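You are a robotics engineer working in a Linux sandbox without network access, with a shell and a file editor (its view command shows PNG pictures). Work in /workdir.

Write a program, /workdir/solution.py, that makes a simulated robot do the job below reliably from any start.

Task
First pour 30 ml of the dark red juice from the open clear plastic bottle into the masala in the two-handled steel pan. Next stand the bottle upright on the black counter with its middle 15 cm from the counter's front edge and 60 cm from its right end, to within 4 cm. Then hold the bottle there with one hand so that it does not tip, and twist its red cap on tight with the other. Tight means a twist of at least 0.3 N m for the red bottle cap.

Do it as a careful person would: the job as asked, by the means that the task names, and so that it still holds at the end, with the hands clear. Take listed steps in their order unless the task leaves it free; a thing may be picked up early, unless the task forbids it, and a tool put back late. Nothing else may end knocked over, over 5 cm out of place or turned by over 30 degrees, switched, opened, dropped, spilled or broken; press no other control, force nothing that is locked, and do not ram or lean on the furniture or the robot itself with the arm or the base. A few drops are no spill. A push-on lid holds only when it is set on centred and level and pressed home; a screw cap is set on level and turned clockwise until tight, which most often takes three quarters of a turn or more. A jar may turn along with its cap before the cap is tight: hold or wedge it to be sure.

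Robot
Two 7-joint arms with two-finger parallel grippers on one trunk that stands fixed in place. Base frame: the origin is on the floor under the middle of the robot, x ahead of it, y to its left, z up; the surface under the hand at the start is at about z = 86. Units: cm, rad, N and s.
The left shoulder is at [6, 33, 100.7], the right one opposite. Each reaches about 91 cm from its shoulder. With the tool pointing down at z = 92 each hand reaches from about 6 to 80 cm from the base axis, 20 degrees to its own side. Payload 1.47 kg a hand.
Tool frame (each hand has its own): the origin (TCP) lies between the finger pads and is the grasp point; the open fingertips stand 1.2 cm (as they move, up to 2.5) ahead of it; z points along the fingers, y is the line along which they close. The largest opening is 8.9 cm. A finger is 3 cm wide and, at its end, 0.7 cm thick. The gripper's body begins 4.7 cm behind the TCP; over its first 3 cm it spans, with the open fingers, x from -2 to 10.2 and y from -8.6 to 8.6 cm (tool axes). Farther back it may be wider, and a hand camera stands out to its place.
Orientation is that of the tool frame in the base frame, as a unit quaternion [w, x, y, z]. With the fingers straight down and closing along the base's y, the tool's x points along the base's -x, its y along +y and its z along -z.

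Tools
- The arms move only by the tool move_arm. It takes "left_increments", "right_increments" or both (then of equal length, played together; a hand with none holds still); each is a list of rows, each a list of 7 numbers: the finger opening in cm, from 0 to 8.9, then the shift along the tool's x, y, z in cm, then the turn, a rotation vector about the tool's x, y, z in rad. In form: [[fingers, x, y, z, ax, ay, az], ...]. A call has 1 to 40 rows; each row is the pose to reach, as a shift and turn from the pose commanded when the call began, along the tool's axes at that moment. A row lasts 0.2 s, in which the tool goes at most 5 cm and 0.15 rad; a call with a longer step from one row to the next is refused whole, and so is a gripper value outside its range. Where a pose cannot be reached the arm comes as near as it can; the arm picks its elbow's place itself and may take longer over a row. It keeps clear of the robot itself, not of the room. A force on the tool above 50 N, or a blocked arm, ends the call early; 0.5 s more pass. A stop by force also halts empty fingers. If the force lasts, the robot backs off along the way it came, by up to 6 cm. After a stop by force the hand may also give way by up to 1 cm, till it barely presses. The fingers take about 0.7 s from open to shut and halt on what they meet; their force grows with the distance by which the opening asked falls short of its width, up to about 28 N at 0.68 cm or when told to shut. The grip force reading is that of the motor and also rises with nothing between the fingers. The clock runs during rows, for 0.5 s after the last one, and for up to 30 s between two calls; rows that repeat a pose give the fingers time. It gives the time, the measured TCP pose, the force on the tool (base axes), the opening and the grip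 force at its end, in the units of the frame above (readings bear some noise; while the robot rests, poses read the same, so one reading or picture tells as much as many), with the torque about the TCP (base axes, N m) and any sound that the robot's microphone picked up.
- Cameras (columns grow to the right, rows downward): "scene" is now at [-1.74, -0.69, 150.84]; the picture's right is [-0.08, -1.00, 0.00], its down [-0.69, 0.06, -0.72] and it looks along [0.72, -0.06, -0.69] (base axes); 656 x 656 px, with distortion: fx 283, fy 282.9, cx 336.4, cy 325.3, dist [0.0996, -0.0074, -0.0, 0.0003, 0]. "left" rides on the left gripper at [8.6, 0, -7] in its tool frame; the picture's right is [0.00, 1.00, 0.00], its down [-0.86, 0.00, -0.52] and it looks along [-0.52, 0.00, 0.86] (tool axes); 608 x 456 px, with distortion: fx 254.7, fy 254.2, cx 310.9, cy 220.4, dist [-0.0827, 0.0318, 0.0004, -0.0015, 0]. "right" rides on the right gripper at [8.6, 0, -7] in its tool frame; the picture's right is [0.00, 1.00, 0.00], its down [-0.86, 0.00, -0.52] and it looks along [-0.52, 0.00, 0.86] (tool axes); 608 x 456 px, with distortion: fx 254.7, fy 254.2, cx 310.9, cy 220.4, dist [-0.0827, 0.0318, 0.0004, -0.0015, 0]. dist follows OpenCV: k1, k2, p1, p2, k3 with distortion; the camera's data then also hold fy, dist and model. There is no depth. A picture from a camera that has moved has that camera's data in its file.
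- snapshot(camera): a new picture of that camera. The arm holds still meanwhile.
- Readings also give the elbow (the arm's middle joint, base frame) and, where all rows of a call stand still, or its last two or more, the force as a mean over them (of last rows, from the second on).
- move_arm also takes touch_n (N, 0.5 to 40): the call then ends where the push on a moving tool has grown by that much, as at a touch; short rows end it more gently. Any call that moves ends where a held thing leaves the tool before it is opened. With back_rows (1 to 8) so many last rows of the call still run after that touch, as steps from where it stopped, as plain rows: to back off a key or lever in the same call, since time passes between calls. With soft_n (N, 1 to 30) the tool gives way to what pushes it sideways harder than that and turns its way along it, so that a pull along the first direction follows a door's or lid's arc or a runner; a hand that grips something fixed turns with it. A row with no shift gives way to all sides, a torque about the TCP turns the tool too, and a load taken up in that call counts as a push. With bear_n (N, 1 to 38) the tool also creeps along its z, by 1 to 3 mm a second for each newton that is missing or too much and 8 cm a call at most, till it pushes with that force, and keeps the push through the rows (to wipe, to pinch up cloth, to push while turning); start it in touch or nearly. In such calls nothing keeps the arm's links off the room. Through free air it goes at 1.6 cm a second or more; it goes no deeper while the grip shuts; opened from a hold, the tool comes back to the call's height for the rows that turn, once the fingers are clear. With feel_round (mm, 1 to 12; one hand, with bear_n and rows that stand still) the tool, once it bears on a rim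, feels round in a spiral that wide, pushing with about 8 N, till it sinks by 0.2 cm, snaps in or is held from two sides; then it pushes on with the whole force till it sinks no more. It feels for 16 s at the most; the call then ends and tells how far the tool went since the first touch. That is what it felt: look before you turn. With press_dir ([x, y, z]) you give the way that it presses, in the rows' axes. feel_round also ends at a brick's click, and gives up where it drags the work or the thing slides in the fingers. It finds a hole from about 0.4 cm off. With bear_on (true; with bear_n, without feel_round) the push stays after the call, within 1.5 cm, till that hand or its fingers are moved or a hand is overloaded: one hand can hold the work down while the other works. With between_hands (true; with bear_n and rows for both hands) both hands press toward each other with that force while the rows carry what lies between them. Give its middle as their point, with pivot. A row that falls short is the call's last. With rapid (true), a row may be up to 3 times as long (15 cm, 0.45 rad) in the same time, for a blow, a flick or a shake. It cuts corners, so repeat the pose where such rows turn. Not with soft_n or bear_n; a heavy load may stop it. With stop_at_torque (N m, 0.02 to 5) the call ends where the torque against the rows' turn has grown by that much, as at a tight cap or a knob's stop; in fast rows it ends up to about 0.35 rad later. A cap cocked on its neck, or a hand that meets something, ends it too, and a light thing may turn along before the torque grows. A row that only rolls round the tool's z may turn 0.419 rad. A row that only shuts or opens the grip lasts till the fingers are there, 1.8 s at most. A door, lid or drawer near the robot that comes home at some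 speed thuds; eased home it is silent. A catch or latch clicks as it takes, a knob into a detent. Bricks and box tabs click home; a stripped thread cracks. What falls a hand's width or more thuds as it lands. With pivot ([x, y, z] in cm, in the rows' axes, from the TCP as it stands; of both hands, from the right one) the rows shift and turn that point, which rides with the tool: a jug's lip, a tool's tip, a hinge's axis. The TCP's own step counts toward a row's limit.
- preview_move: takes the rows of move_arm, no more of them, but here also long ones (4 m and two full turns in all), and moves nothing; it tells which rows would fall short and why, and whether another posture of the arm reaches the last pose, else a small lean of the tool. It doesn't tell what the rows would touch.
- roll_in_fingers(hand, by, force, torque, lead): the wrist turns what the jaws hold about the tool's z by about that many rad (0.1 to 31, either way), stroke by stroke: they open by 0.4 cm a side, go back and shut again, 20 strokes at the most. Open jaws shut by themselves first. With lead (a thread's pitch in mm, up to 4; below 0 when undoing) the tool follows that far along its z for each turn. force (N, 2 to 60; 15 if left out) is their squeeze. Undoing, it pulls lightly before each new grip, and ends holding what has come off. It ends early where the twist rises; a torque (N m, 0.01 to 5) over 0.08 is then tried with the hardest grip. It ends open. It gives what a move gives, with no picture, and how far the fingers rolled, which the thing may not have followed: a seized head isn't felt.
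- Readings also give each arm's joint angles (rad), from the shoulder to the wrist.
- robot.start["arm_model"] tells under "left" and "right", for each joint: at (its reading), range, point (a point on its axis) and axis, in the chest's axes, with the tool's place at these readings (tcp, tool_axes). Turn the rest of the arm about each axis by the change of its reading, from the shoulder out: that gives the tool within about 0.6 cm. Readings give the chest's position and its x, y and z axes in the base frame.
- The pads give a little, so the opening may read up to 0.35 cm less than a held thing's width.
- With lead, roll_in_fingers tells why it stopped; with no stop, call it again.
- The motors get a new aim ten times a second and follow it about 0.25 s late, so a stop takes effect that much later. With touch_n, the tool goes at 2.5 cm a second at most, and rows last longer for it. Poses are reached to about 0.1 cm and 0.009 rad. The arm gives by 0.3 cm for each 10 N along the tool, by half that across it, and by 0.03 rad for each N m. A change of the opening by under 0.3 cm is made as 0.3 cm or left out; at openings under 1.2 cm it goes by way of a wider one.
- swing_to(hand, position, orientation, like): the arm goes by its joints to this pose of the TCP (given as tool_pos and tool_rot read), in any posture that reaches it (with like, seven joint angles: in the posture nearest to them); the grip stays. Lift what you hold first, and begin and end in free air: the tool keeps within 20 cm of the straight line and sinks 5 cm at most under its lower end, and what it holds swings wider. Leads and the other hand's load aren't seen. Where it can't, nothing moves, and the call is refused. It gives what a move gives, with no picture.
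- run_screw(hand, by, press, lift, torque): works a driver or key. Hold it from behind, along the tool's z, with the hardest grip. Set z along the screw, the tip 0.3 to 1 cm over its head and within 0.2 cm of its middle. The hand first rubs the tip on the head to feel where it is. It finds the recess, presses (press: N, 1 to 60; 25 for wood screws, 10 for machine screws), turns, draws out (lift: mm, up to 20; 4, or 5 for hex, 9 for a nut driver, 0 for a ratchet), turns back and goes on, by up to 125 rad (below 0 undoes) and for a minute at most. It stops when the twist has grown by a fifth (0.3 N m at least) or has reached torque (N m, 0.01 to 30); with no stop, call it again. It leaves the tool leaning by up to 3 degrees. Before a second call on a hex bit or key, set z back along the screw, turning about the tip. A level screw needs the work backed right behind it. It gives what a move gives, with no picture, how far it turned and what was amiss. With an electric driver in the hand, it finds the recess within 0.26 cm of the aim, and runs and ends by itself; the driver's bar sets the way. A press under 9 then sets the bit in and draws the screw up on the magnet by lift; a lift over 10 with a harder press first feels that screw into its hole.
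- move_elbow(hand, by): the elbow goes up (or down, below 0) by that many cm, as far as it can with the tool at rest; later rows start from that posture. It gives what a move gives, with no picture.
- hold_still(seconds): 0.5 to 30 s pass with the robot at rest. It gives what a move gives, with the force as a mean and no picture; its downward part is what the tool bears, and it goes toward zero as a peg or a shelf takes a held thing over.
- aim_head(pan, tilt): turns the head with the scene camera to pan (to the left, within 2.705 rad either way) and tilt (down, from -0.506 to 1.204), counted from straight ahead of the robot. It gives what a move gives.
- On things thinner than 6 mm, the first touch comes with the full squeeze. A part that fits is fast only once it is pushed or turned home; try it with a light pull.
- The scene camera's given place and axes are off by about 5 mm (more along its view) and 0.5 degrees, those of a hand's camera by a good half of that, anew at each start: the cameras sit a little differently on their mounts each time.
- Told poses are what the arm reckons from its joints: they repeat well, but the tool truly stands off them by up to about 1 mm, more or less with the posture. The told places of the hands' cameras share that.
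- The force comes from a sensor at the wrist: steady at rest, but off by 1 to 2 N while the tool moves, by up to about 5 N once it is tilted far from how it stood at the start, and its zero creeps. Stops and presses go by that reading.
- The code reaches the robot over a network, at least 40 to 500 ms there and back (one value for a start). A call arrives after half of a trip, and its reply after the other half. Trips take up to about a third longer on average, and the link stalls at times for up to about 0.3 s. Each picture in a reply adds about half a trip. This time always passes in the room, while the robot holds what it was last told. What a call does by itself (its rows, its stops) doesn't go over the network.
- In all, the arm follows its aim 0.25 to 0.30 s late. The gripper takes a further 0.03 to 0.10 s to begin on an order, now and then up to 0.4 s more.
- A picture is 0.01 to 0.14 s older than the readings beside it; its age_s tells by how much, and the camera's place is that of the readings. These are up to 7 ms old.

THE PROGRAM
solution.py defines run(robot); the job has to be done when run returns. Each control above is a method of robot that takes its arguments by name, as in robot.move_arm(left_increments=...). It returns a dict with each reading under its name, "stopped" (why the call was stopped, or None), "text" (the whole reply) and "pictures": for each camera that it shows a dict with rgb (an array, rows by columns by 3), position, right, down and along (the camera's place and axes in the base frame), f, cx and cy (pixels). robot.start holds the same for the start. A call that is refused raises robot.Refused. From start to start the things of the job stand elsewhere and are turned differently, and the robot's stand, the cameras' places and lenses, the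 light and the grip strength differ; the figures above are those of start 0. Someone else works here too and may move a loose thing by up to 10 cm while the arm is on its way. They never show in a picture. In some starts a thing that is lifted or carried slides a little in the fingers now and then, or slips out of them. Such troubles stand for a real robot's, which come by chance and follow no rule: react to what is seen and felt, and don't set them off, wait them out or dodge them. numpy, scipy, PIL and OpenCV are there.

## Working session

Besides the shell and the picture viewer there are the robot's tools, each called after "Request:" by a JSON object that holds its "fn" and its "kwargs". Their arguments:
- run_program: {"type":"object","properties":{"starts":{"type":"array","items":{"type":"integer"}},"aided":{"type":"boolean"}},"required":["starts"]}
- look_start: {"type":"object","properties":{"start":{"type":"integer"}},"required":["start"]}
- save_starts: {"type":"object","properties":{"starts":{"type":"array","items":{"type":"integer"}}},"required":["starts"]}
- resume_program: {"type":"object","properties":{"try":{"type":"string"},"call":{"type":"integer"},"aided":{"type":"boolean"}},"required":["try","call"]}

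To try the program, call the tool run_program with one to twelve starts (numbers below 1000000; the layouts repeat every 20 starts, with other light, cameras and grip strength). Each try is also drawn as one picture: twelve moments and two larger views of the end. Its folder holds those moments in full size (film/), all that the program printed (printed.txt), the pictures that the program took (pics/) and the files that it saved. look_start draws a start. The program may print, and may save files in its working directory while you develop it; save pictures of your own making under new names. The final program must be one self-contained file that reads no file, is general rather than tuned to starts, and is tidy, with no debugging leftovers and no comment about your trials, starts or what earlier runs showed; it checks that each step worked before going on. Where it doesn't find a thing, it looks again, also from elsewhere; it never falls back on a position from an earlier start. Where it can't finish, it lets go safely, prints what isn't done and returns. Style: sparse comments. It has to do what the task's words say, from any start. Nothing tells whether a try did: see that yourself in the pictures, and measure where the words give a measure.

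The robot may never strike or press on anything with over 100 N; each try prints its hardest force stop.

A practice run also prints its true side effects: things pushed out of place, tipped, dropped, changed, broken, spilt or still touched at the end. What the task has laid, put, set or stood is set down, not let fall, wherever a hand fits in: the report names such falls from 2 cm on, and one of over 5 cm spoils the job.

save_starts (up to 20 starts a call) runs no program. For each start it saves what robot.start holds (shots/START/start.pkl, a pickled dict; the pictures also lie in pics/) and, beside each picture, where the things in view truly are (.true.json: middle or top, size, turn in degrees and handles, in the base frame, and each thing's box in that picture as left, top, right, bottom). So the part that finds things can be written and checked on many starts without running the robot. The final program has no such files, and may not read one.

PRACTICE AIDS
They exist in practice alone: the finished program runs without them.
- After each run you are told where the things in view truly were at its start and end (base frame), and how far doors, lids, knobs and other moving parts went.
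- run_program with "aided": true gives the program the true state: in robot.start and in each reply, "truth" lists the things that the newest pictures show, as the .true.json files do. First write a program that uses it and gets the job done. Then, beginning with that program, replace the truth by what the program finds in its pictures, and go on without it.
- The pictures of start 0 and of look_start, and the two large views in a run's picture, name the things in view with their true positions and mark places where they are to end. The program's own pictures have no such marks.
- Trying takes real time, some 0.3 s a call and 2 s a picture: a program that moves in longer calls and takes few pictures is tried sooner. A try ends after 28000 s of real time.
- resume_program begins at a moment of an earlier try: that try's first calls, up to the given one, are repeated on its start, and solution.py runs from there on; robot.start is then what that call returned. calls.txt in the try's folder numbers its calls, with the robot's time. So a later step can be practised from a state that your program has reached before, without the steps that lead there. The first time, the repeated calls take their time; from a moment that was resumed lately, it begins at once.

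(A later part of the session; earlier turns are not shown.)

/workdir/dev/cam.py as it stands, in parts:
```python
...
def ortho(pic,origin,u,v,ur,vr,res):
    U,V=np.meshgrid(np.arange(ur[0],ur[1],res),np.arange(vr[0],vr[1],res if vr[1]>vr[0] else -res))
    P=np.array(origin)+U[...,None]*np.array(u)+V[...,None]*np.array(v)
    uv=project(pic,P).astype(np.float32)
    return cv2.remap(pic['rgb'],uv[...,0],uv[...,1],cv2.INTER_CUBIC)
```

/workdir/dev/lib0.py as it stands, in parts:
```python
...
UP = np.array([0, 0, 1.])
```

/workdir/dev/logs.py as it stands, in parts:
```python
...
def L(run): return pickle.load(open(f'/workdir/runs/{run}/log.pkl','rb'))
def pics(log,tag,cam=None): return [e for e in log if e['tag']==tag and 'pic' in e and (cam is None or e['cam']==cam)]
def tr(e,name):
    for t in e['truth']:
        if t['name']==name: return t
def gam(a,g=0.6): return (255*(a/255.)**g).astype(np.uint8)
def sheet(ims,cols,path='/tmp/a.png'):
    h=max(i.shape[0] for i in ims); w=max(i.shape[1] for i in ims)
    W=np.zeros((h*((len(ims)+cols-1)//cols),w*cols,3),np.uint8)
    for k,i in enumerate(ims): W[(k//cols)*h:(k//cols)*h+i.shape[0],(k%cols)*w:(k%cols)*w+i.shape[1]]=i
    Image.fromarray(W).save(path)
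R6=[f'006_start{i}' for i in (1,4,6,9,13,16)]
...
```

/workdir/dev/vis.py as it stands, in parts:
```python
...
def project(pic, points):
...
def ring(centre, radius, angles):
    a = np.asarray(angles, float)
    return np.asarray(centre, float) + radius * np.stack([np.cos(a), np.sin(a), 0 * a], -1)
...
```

View /tmp/a.png

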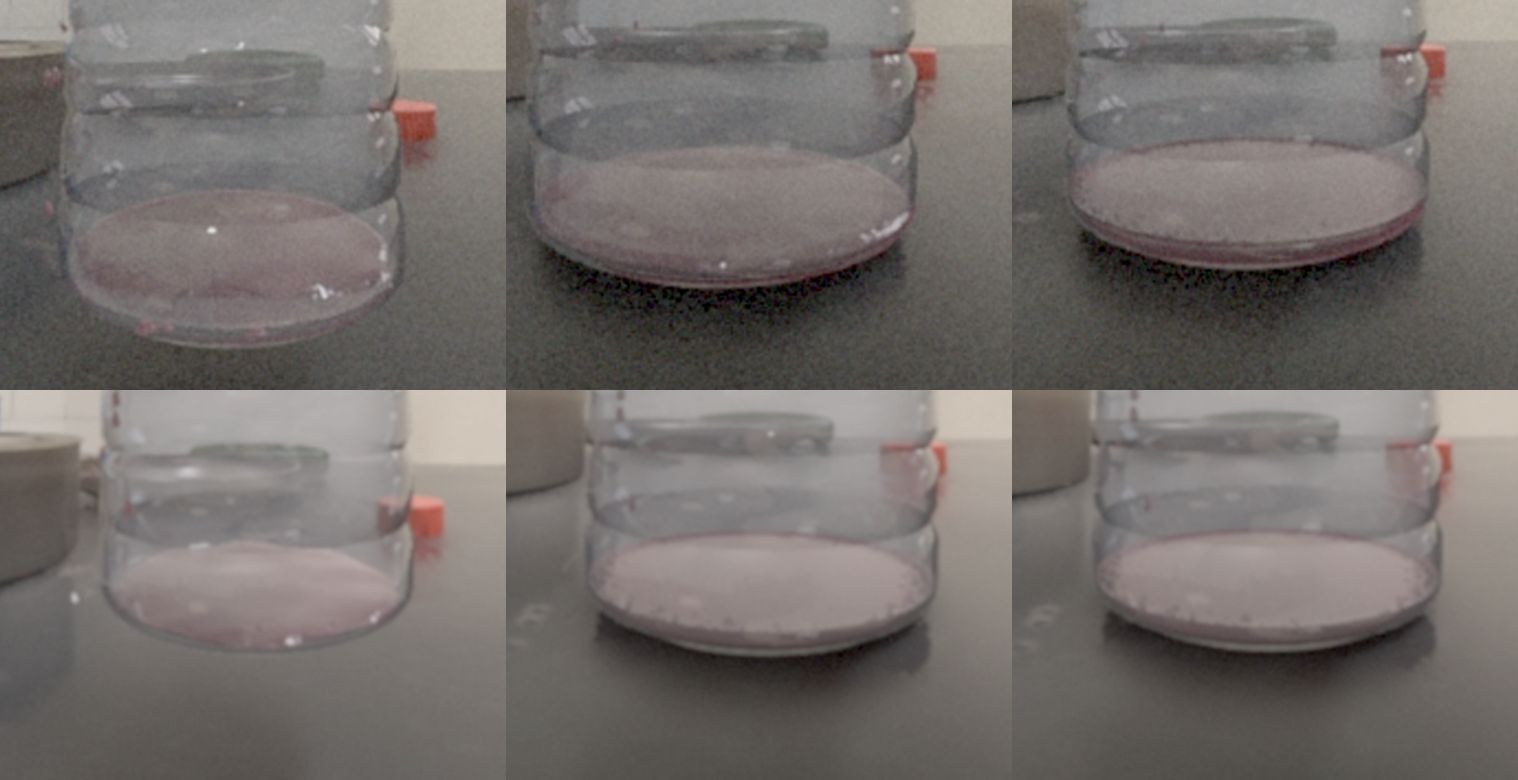

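```bash
cd /workdir/dev; cat > /tmp/v1.py <<'E'
import sys; sys.path.insert(0,'/workdir/dev')
from logs import *
log=L('006_start4')
ims=[]
for tag in ('cap_high','cap_low','cap_at','cap_grip','cap_lift','neck1','neck2','neck3','held'):
    e=pics(log,tag)[0]; print(tag,e['cam'],e['right'][0],tr(e,'red bottle cap') and tr(e,'red bottle cap')['centre'],tr(e,'clear bottle') and tr(e,'clear bottle')['centre'])
    ims.append(cv2.resize(gam(e['pic']['rgb'],0.7),None,fx=.84,fy=.84,interpolation=cv2.INTER_AREA))
sheet(ims,3)
E
python /tmp/v1.py; grep -n "cap_high" -B8 -A22 e4.py
```

```text
cap_high right [ 48.02 -22.06 111.97] [48.0, -22.0, 86.9] [49.4, -8.6, 94.1]
cap_low right [ 47.95 -21.91  96.03] [48.0, -22.0, 86.9] [49.4, -8.6, 94.1]
cap_at right [ 47.96 -22.03  88.7 ] [48.0, -22.0, 86.9] [49.4, -8.6, 94.1]
cap_grip right [ 47.97 -22.04  88.72] [48.0, -22.0, 86.9] [49.4, -8.6, 94.1]
cap_lift right [ 48.06 -21.98 110.02] [48.0, -22.0, 108.2] [49.4, -8.6, 94.1]
neck1 right [ 49.46  -8.58 109.  ] [49.4, -8.5, 107.1] [49.4, -8.6, 94.1]
neck2 right [ 49.31  -8.39 108.89] [49.3, -8.5, 107.6] [49.4, -8.6, 94.1]
neck3 right [ 45.6   -9.92 107.07] [45.9, -9.9, 105.8] [49.4, -8.6, 94.1]
held left [ 55.95 -15.92 121.99] [48.0, -22.0, 86.9] [49.4, -8.5, 94.2]
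68-            b.fingers('left', 8.9, 2)
69-            go('left', [(G, R)]); look('level')
70-        weigh('open')
71-        go('left', [(G-8*h, R)], v=2.5); B = foot(look('near')); G = B + H*UP - 0.3*h
72-        go('left', [(G, R)], v=2.5)
73-        b.fingers('left', grip, 2); B = foot(look('held'))
74-        Rr = under(D(-65), D(90)); R2 = under(D(20), D(90))
75-        go('right', [([goal[0]-1, goal[1]-14, 112], Rr)], grip=6.5)
76:        C = np.array(look('cap_high', 'right', 'red bottle cap')['centre'])
77-        go('right', [([C[0], C[1], 96], Rr)])
78-        C = np.array(look('cap_low', 'right', 'red bottle cap')['centre'])
79-        go('right', [([C[0], C[1], 88.7], Rr)], v=2.5); look('cap_at', 'right', 'red bottle cap')
80-        b.fingers('right', 0, 2); look('cap_grip', 'right', 'red bottle cap')
81-        go('right', [([C[0], C[1], 110], Rr)]); look('cap_lift', 'right', 'red bottle cap')
82-        go('right', [([B[0], B[1], 109], Rr)]); look('neck1', 'right')
83-        go('right', [([B[0], B[1], 109], under(D(20), D(90)))]); look('neck2', 'right')
84-        go('right', [(B + 4*hv(D(20))*-1 + 21*UP, under(D(20), D(75)))]); look('neck3', 'right'); look('neck', 'scene')
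85-        print(b.last['right_joint angles'], b.last['left_joint angles'], b.last['left_elbow'])
86-    finally:
87-        pickle.dump(LOG, open('log.pkl', 'wb'))
```

View /tmp/a.png

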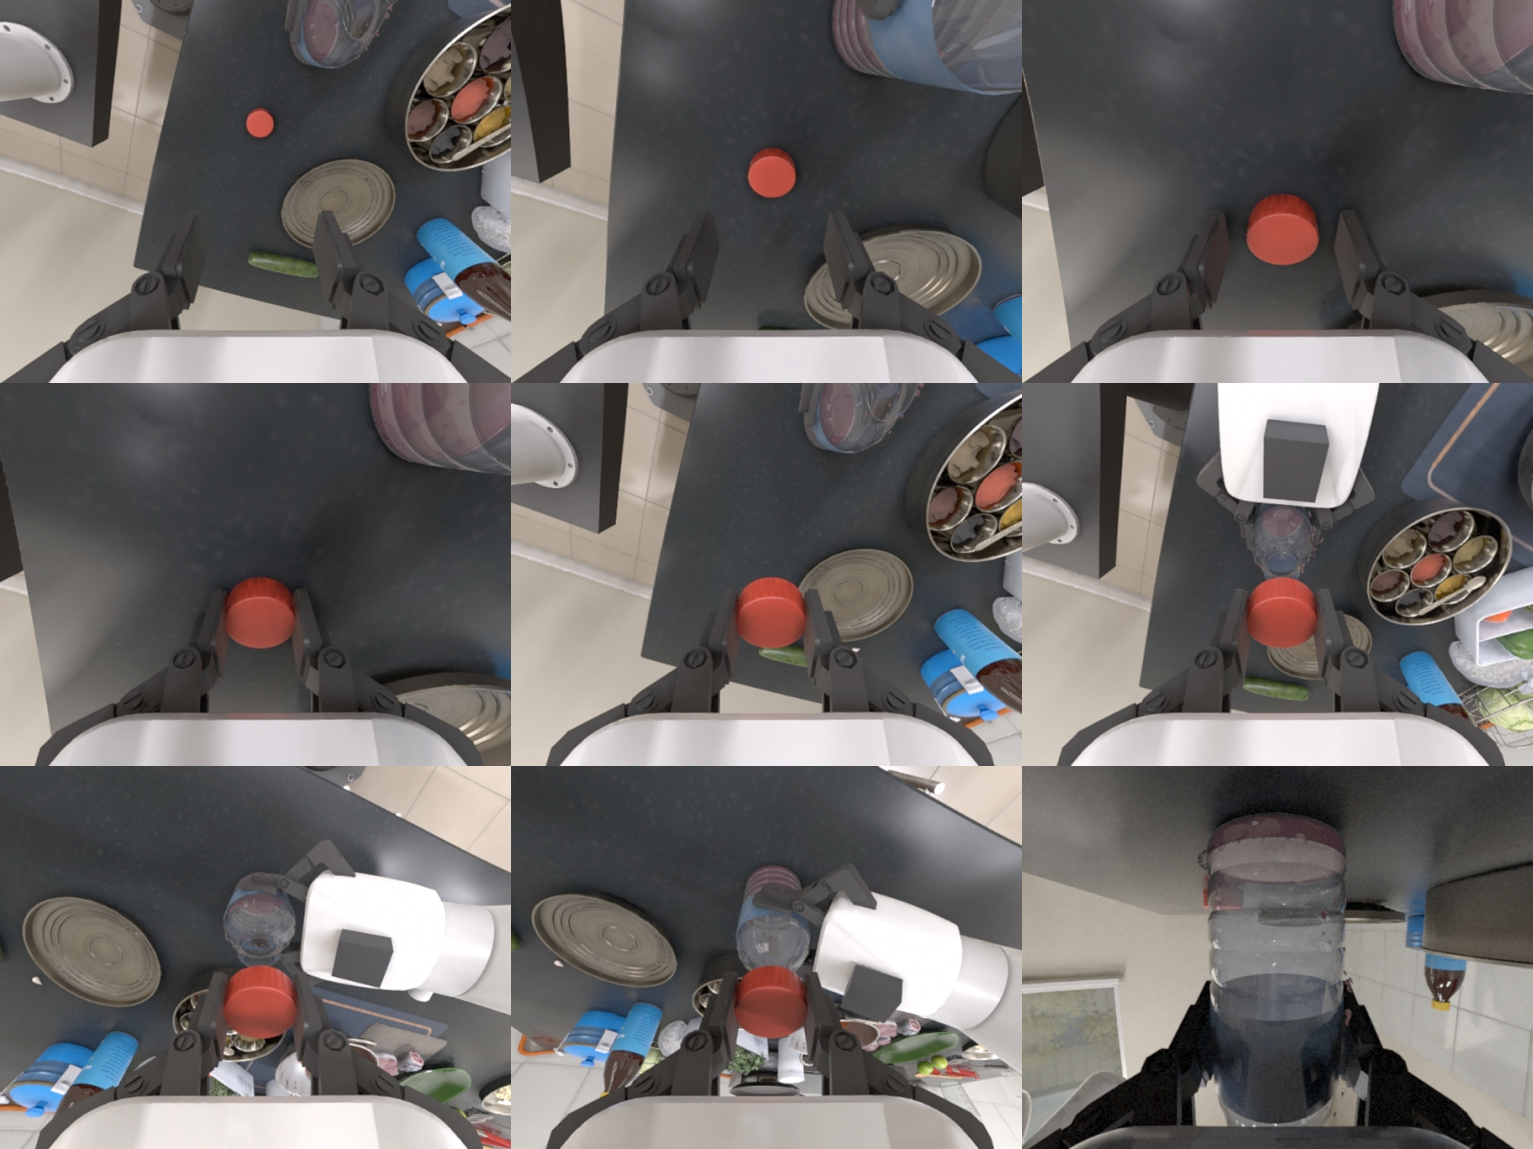

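```bash
cd /workdir/dev; cat > /tmp/v1.py <<'E'
import sys; sys.path.insert(0,'/workdir/dev')
from logs import *; from vis import *
ims=[]
for tag in ('neck1','neck2','neck3'):
  for r in R6[:5]:
    log=L(r)
    e=pics(log,tag)[0]; p=e['pic']; B=np.array(tr(e,'clear bottle')['centre']); B[2]=86
    print(r,tag,np.round(np.array(tr(e,'red bottle cap')['centre'])-e['right'][0],2),tr(e,'red bottle cap')['tilt'])
    im=cv2.resize(gam(p['rgb'],0.55),None,fx=2.2,fy=2.2,interpolation=cv2.INTER_CUBIC)
    for z,rr in ((16.3,1.6),):
        for q in project(p,ring(B+z*UP,rr,np.linspace(0,6.28,16))): cv2.circle(im,tuple(((q+.5)*2.2-.5).round().astype(int)),1,(0,255,0),-1)
    ims.append(im[240:640,530:835])
sheet(ims,5)
E
python /tmp/v1.py
```

```text
006_start1 neck1 [ 0.   -0.07 -1.83] 0
006_start4 neck1 [-0.06  0.08 -1.9 ] 0
006_start6 neck1 [-0.05 -0.03 -1.71] 0
006_start9 neck1 [ 0.01  0.09 -1.75] 0
006_start13 neck1 [ 0.07 -0.06 -1.45] 0
006_start1 neck2 [ 0.02  0.1  -1.79] 0
006_start4 neck2 [-0.01 -0.11 -1.29] 0
006_start6 neck2 [ 0.   -0.1  -1.68] 0
006_start9 neck2 [ 0.01 -0.01 -1.85] 0
006_start13 neck2 [ 0.13  0.12 -1.28] 0
006_start1 neck3 [ 0.5   0.2  -1.68] 15
006_start4 neck3 [ 0.3   0.02 -1.27] 15
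006_start6 neck3 [ 0.35  0.09 -1.6 ] 15
006_start9 neck3 [ 0.41  0.17 -1.74] 15
006_start13 neck3 [ 0.36  0.14 -1.35] 15
```

View /tmp/a.png

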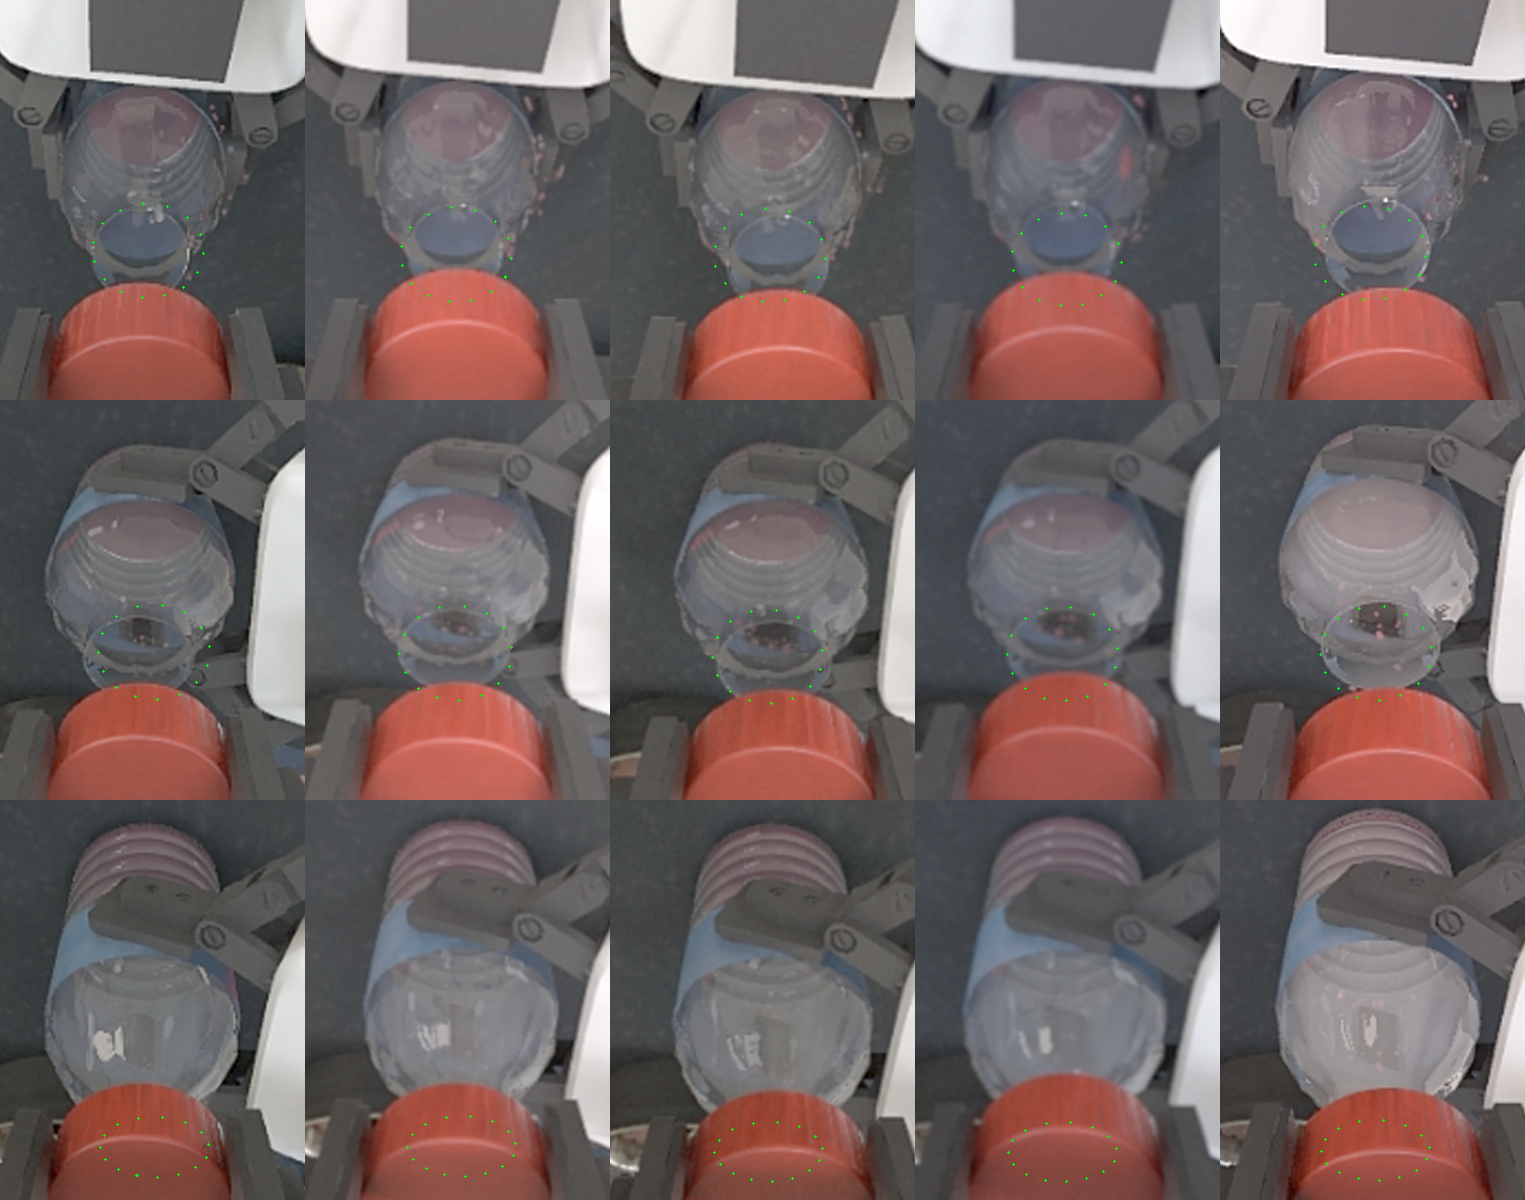

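```bash
cd /workdir/dev; cat >> logs.py <<'E'
R7=[f'007_start{i}' for i in (2,5,7,10,18)]
E
cat > /tmp/v1.py <<'E'
import sys; sys.path.insert(0,'/workdir/dev')
from logs import *; from vis import *
ims=[]
for r in (R6[0],R6[3],R7[1],R7[3]):
    log=L(r)
    for c in ('scene','right','left'):
        p=pics(log,'survey',c)[0]['pic']; im=p['rgb']
        if c=='scene': im=im[100:556,24:632]
        ims.append(cv2.resize(im,None,fx=.84,fy=.84,interpolation=cv2.INTER_AREA))
sheet(ims,3)
E
python /tmp/v1.py
```

```text
(no output)
```

View /tmp/a.png

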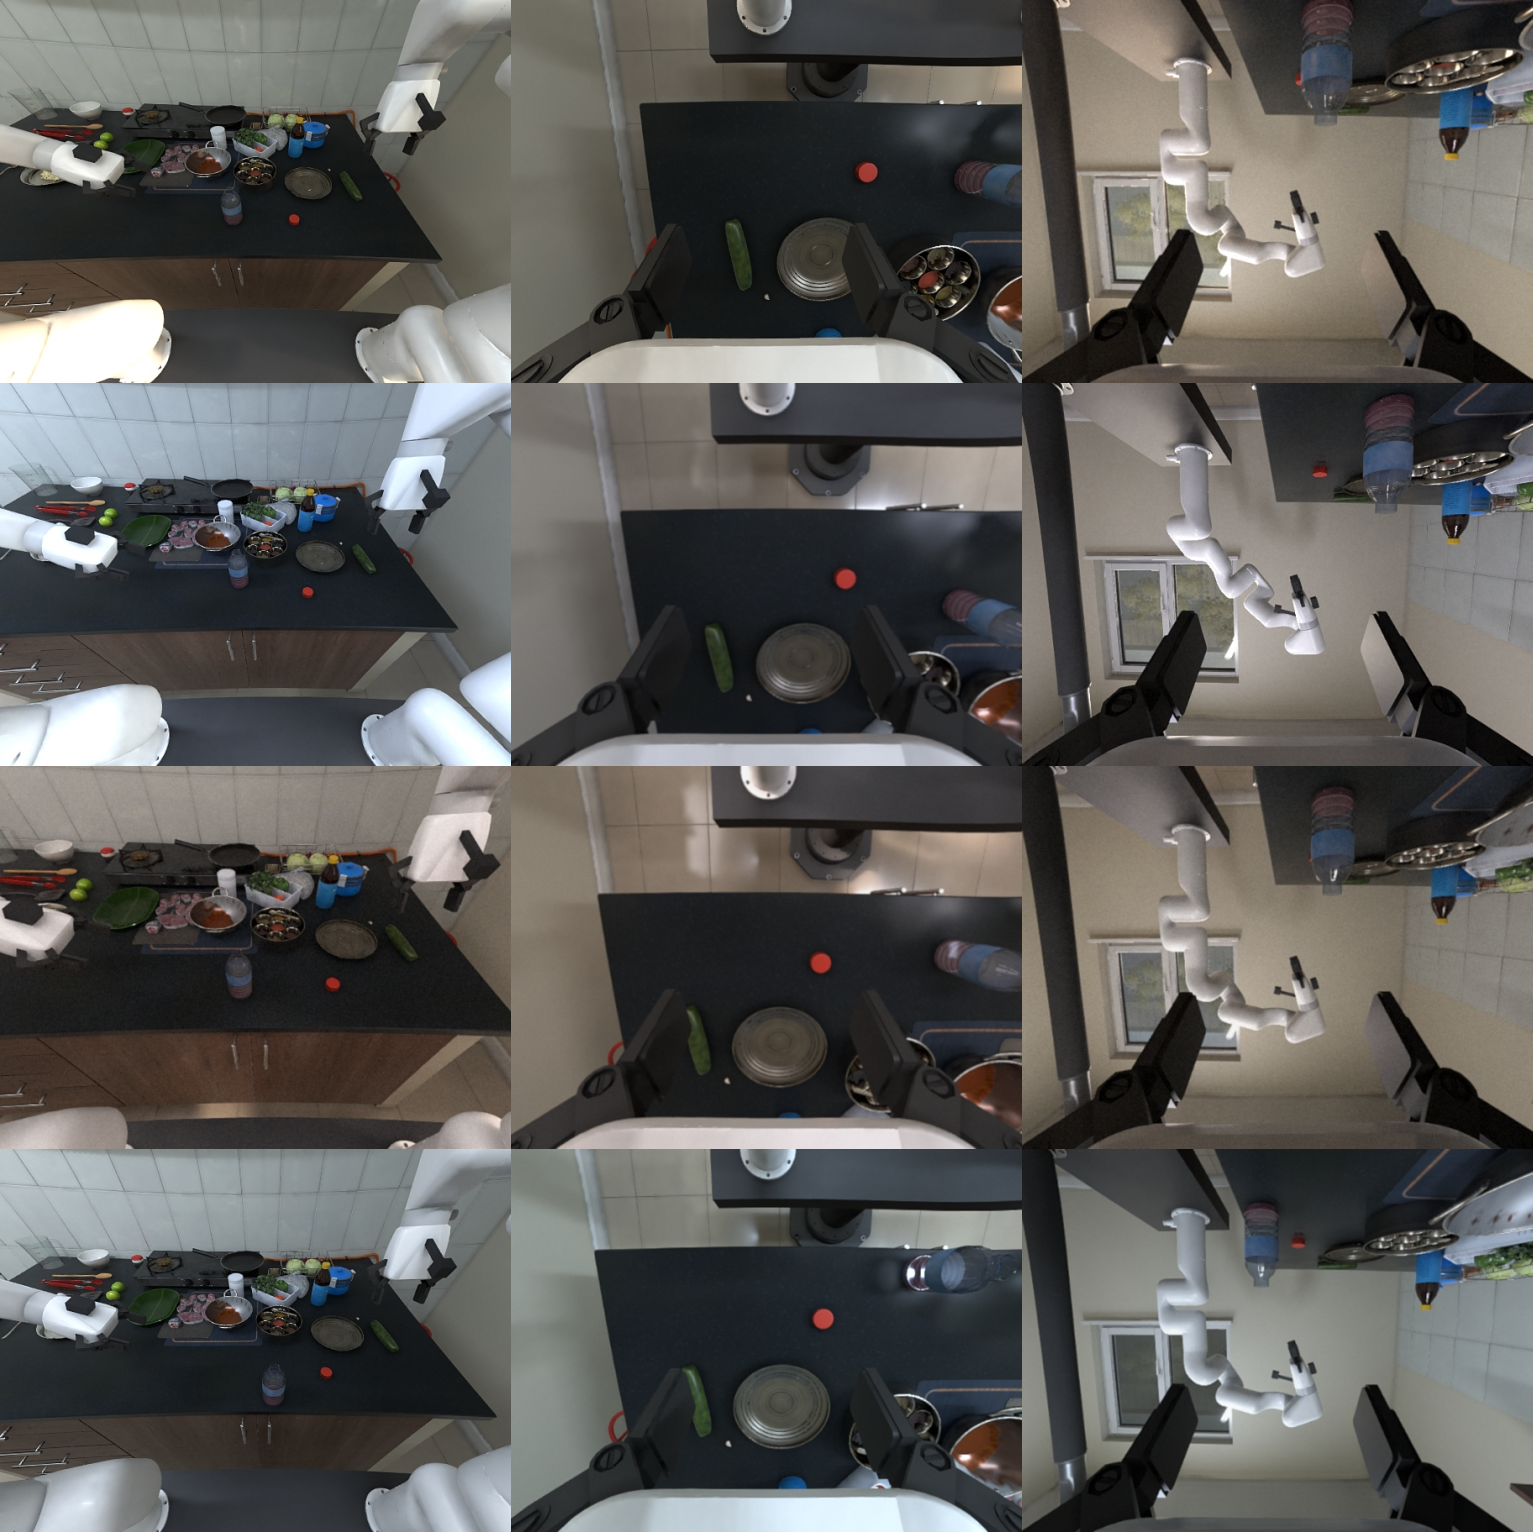

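```bash
cd /workdir/dev; cat > see.py <<'E'
import cv2
import numpy as np
from scipy.ndimage import gaussian_filter1d, map_coordinates
from scipy.optimize import minimize

UP = np.array([0.0, 0.0, 1.0])
TOP = 86.0
BOTTLE_R, BOTTLE_H, LABEL_LOW, LABEL_HIGH = 3.6, 16.3, 6.7, 10.7
CAP_R, CAP_H = 2.0, 1.8
PAN_R, PAN_H = 10.35, 7.0


def way(angle):
    angle = np.asarray(angle, float)
    return np.stack([np.cos(angle), np.sin(angle), 0 * angle], -1)


def grid(xs, ys, z=TOP):
    x, y = np.meshgrid(xs, ys, indexing='ij')
    return np.stack([x.ravel(), y.ravel(), np.full(x.size, z)], -1)


def around(centre, reach, step):
    steps = np.arange(-reach, reach + 1e-6, step)
    return grid(centre[0] + steps, centre[1] + steps, centre[2])


class View:
    """A picture whose colours are looked up at points of the room."""

    def __init__(self, picture, shift=0.0):
        self.picture = picture
        self.eye = np.array(picture['position'], float) + shift
        self.axes = np.array([picture[k] for k in ('right', 'down', 'along')], float)
        rgb = cv2.GaussianBlur(picture['rgb'].astype(np.float32), (0, 0), 0.9)
        self.r, self.g, self.b = np.moveaxis(np.log(rgb + 8), -1, 0)
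        self.light = (self.r + self.g + self.b) / 3

    def pixels(self, points):
        p = self.picture
        d = (np.asarray(points, float) - self.eye) @ self.axes.T
        depth = np.maximum(d[..., 2], 0.1)
        x, y = d[..., 0] / depth, d[..., 1] / depth
        k1, k2, p1, p2, k3 = p['dist']
        r2 = np.minimum(x * x + y * y, 4.0)
        gain = 1 + r2 * (k1 + r2 * (k2 + r2 * k3))
        u = x * gain + 2 * p1 * x * y + p2 * (r2 + 2 * x * x)
        v = y * gain + p1 * (r2 + 2 * y * y) + 2 * p2 * x * y
        return p['fy'] * v + p['cy'], p['f'] * u + p['cx']

    def at(self, image, points):
        return map_coordinates(image, self.pixels(points), order=1, cval=np.nan)

    def mean(self, image, points):
        """Mean over the last axis of points; nan where most are out of the picture."""
        values = self.at(image, points)
        seen = np.isfinite(values).sum(-1)
        return np.where(seen > 0.6 * values.shape[-1], np.nansum(values, -1) / np.maximum(seen, 1), np.nan)

    def step(self, image, points, across, limit=0.6):
        """Mean rise of the image from points - across to points + across."""
        rise = self.at(image, points + across) - self.at(image, points - across)
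        return np.nan_to_num(np.clip(rise, -limit, limit)).mean(-1)

    def bearing(self, points):
        d = points - self.eye
        return np.arctan2(d[..., 1], d[..., 0])


def best(score, places):
    values = np.concatenate([score(part) for part in np.array_split(places, len(places) // 2000 + 1)])
    i = np.argmax(np.nan_to_num(values, nan=-9))
    return places[i].copy(), values[i]


def polish(score, place, steps):
    """Climbs to the nearest peak of score, moving along the given steps only."""
    steps = np.array(steps, float)
    start = np.vstack([np.zeros(len(steps)), np.eye(len(steps))])
    fit = minimize(lambda k: -np.nan_to_num(score((place + k @ steps)[None])[0], nan=-9), start[0],
                   method='Nelder-Mead', options=dict(initial_simplex=start, xatol=0.02, fatol=1e-4))
    return place + fit.x @ steps, -fit.fun


def find_counter(view):
    """The counter's front right corner, and the way inward from its front edge and from its end."""
    def score(corners, gap):
        corner = np.column_stack([corners[:, :2], np.full(len(corners), TOP)])[:, None]
        back, left = way(corners[:, 2:]), way(corners[:, 2:] + np.pi / 2)
        front = corner + np.linspace(2, 55, 40)[:, None] * left
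        end = corner + np.linspace(2, 20, 20)[:, None] * back
        return -view.step(view.light, front, gap * back) - view.step(view.light, end, gap * left)

    corners = np.vstack([grid(np.arange(15, 45.0), np.arange(-80, -45.0), turn) for turn in np.arange(-0.15, 0.16, 0.03)])
    corner, _ = best(lambda c: score(c, 1.0), corners)
    corner, value = polish(lambda c: score(c, 0.3), corner, np.diag([0.4, 0.4, 0.01]))
    return corner, value
E
cat > t_counter.py <<'E'
from logs import *; from see import *; import time
for r in R6+R7:
    log=L(r); e=pics(log,'survey','right')[0]; P=tr(pics(log,'survey','scene')[0],'kadai pan')['centre']
    t=time.time(); c,v=find_counter(View(e['pic']))
    goal=np.r_[c[:2],0]+15*way(c[2])+60*way(c[2]+np.pi/2)
    print(r,np.round(c,3),round(v,2),np.round(goal[:2]-[P[0]-28.4,P[1]-24],2),round(time.time()-t,2))
E
python t_counter.py
```

```text
006_start1 [ 2.9825e+01 -5.8374e+01  1.2000e-02] 1.12 [ 0.08 -0.19] 0.22
006_start4 [ 3.4267e+01 -6.7400e+01  7.0000e-03] 1.2 [-0.13  0.7 ] 0.2
006_start6 [ 2.9171e+01 -6.2280e+01 -1.0000e-03] 1.15 [0.24 0.7 ] 0.18
006_start9 [ 3.4033e+01 -6.2922e+01  5.0000e-03] 1.2 [-0.28  0.16] 0.23
006_start13 [ 2.8430e+01 -5.8087e+01 -8.0000e-03] 1.11 [-0.09 -0.21] 0.18
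006_start16 [ 2.9400e+01 -6.7275e+01  5.0000e-03] 1.15 [0.08 0.8 ] 0.23
007_start2 [ 3.4104e+01 -6.3154e+01  9.0000e-03] 1.2 [-0.41 -0.03] 0.17
007_start5 [ 3.4100e+01 -6.7767e+01 -1.0000e-03] 1.2 [0.15 0.22] 0.2
007_start7 [ 2.8922e+01 -5.7140e+01 -1.1000e-02] 1.12 [0.61 0.68] 0.19
007_start10 [ 2.8732e+01 -6.7601e+01 -1.0000e-03] 1.12 [-0.22  0.39] 0.25
007_start18 [ 3.4115e+01 -5.7897e+01  1.2000e-02] 1.2 [-0.63  0.28] 0.21
```

```bash
cd /workdir/dev; cat > /tmp/v1.py <<'E'
import sys; sys.path.insert(0,'/workdir/dev')
from logs import *; import cam
ims=[]
for r in R6+R7:
    log=L(r); e=pics(log,'survey','scene')[0]; P=np.array(tr(e,'kadai pan')['centre']); P[2]=93
    im=cam.ortho(e['pic'],P,[0,-1,0],[-1,0,0],(-18,18),(-18,18),0.1); im=gam(im,.7)
    for a in np.linspace(0,6.28,24): cv2.circle(im,(int(180+103.5*np.cos(a)),int(180+103.5*np.sin(a))),1,(0,255,0),-1)
    ims.append(im)
e=pics(L(R7[0]),'stage')[0]; ims.append(cv2.resize(e['pic']['rgb'][100:500,100:500],(360,360)))
sheet(ims,4)
print(tr(e,'kadai pan'))
E
python /tmp/v1.py
```

```text
{'name': 'kadai pan', 'centre': [77.4, 21.0, 90.8], 'size': [20.7, 28.2, 9.3], 'yaw': -90.0, 'tilt': 0, 'foot_top_z': [86.1, 95.5]}
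```

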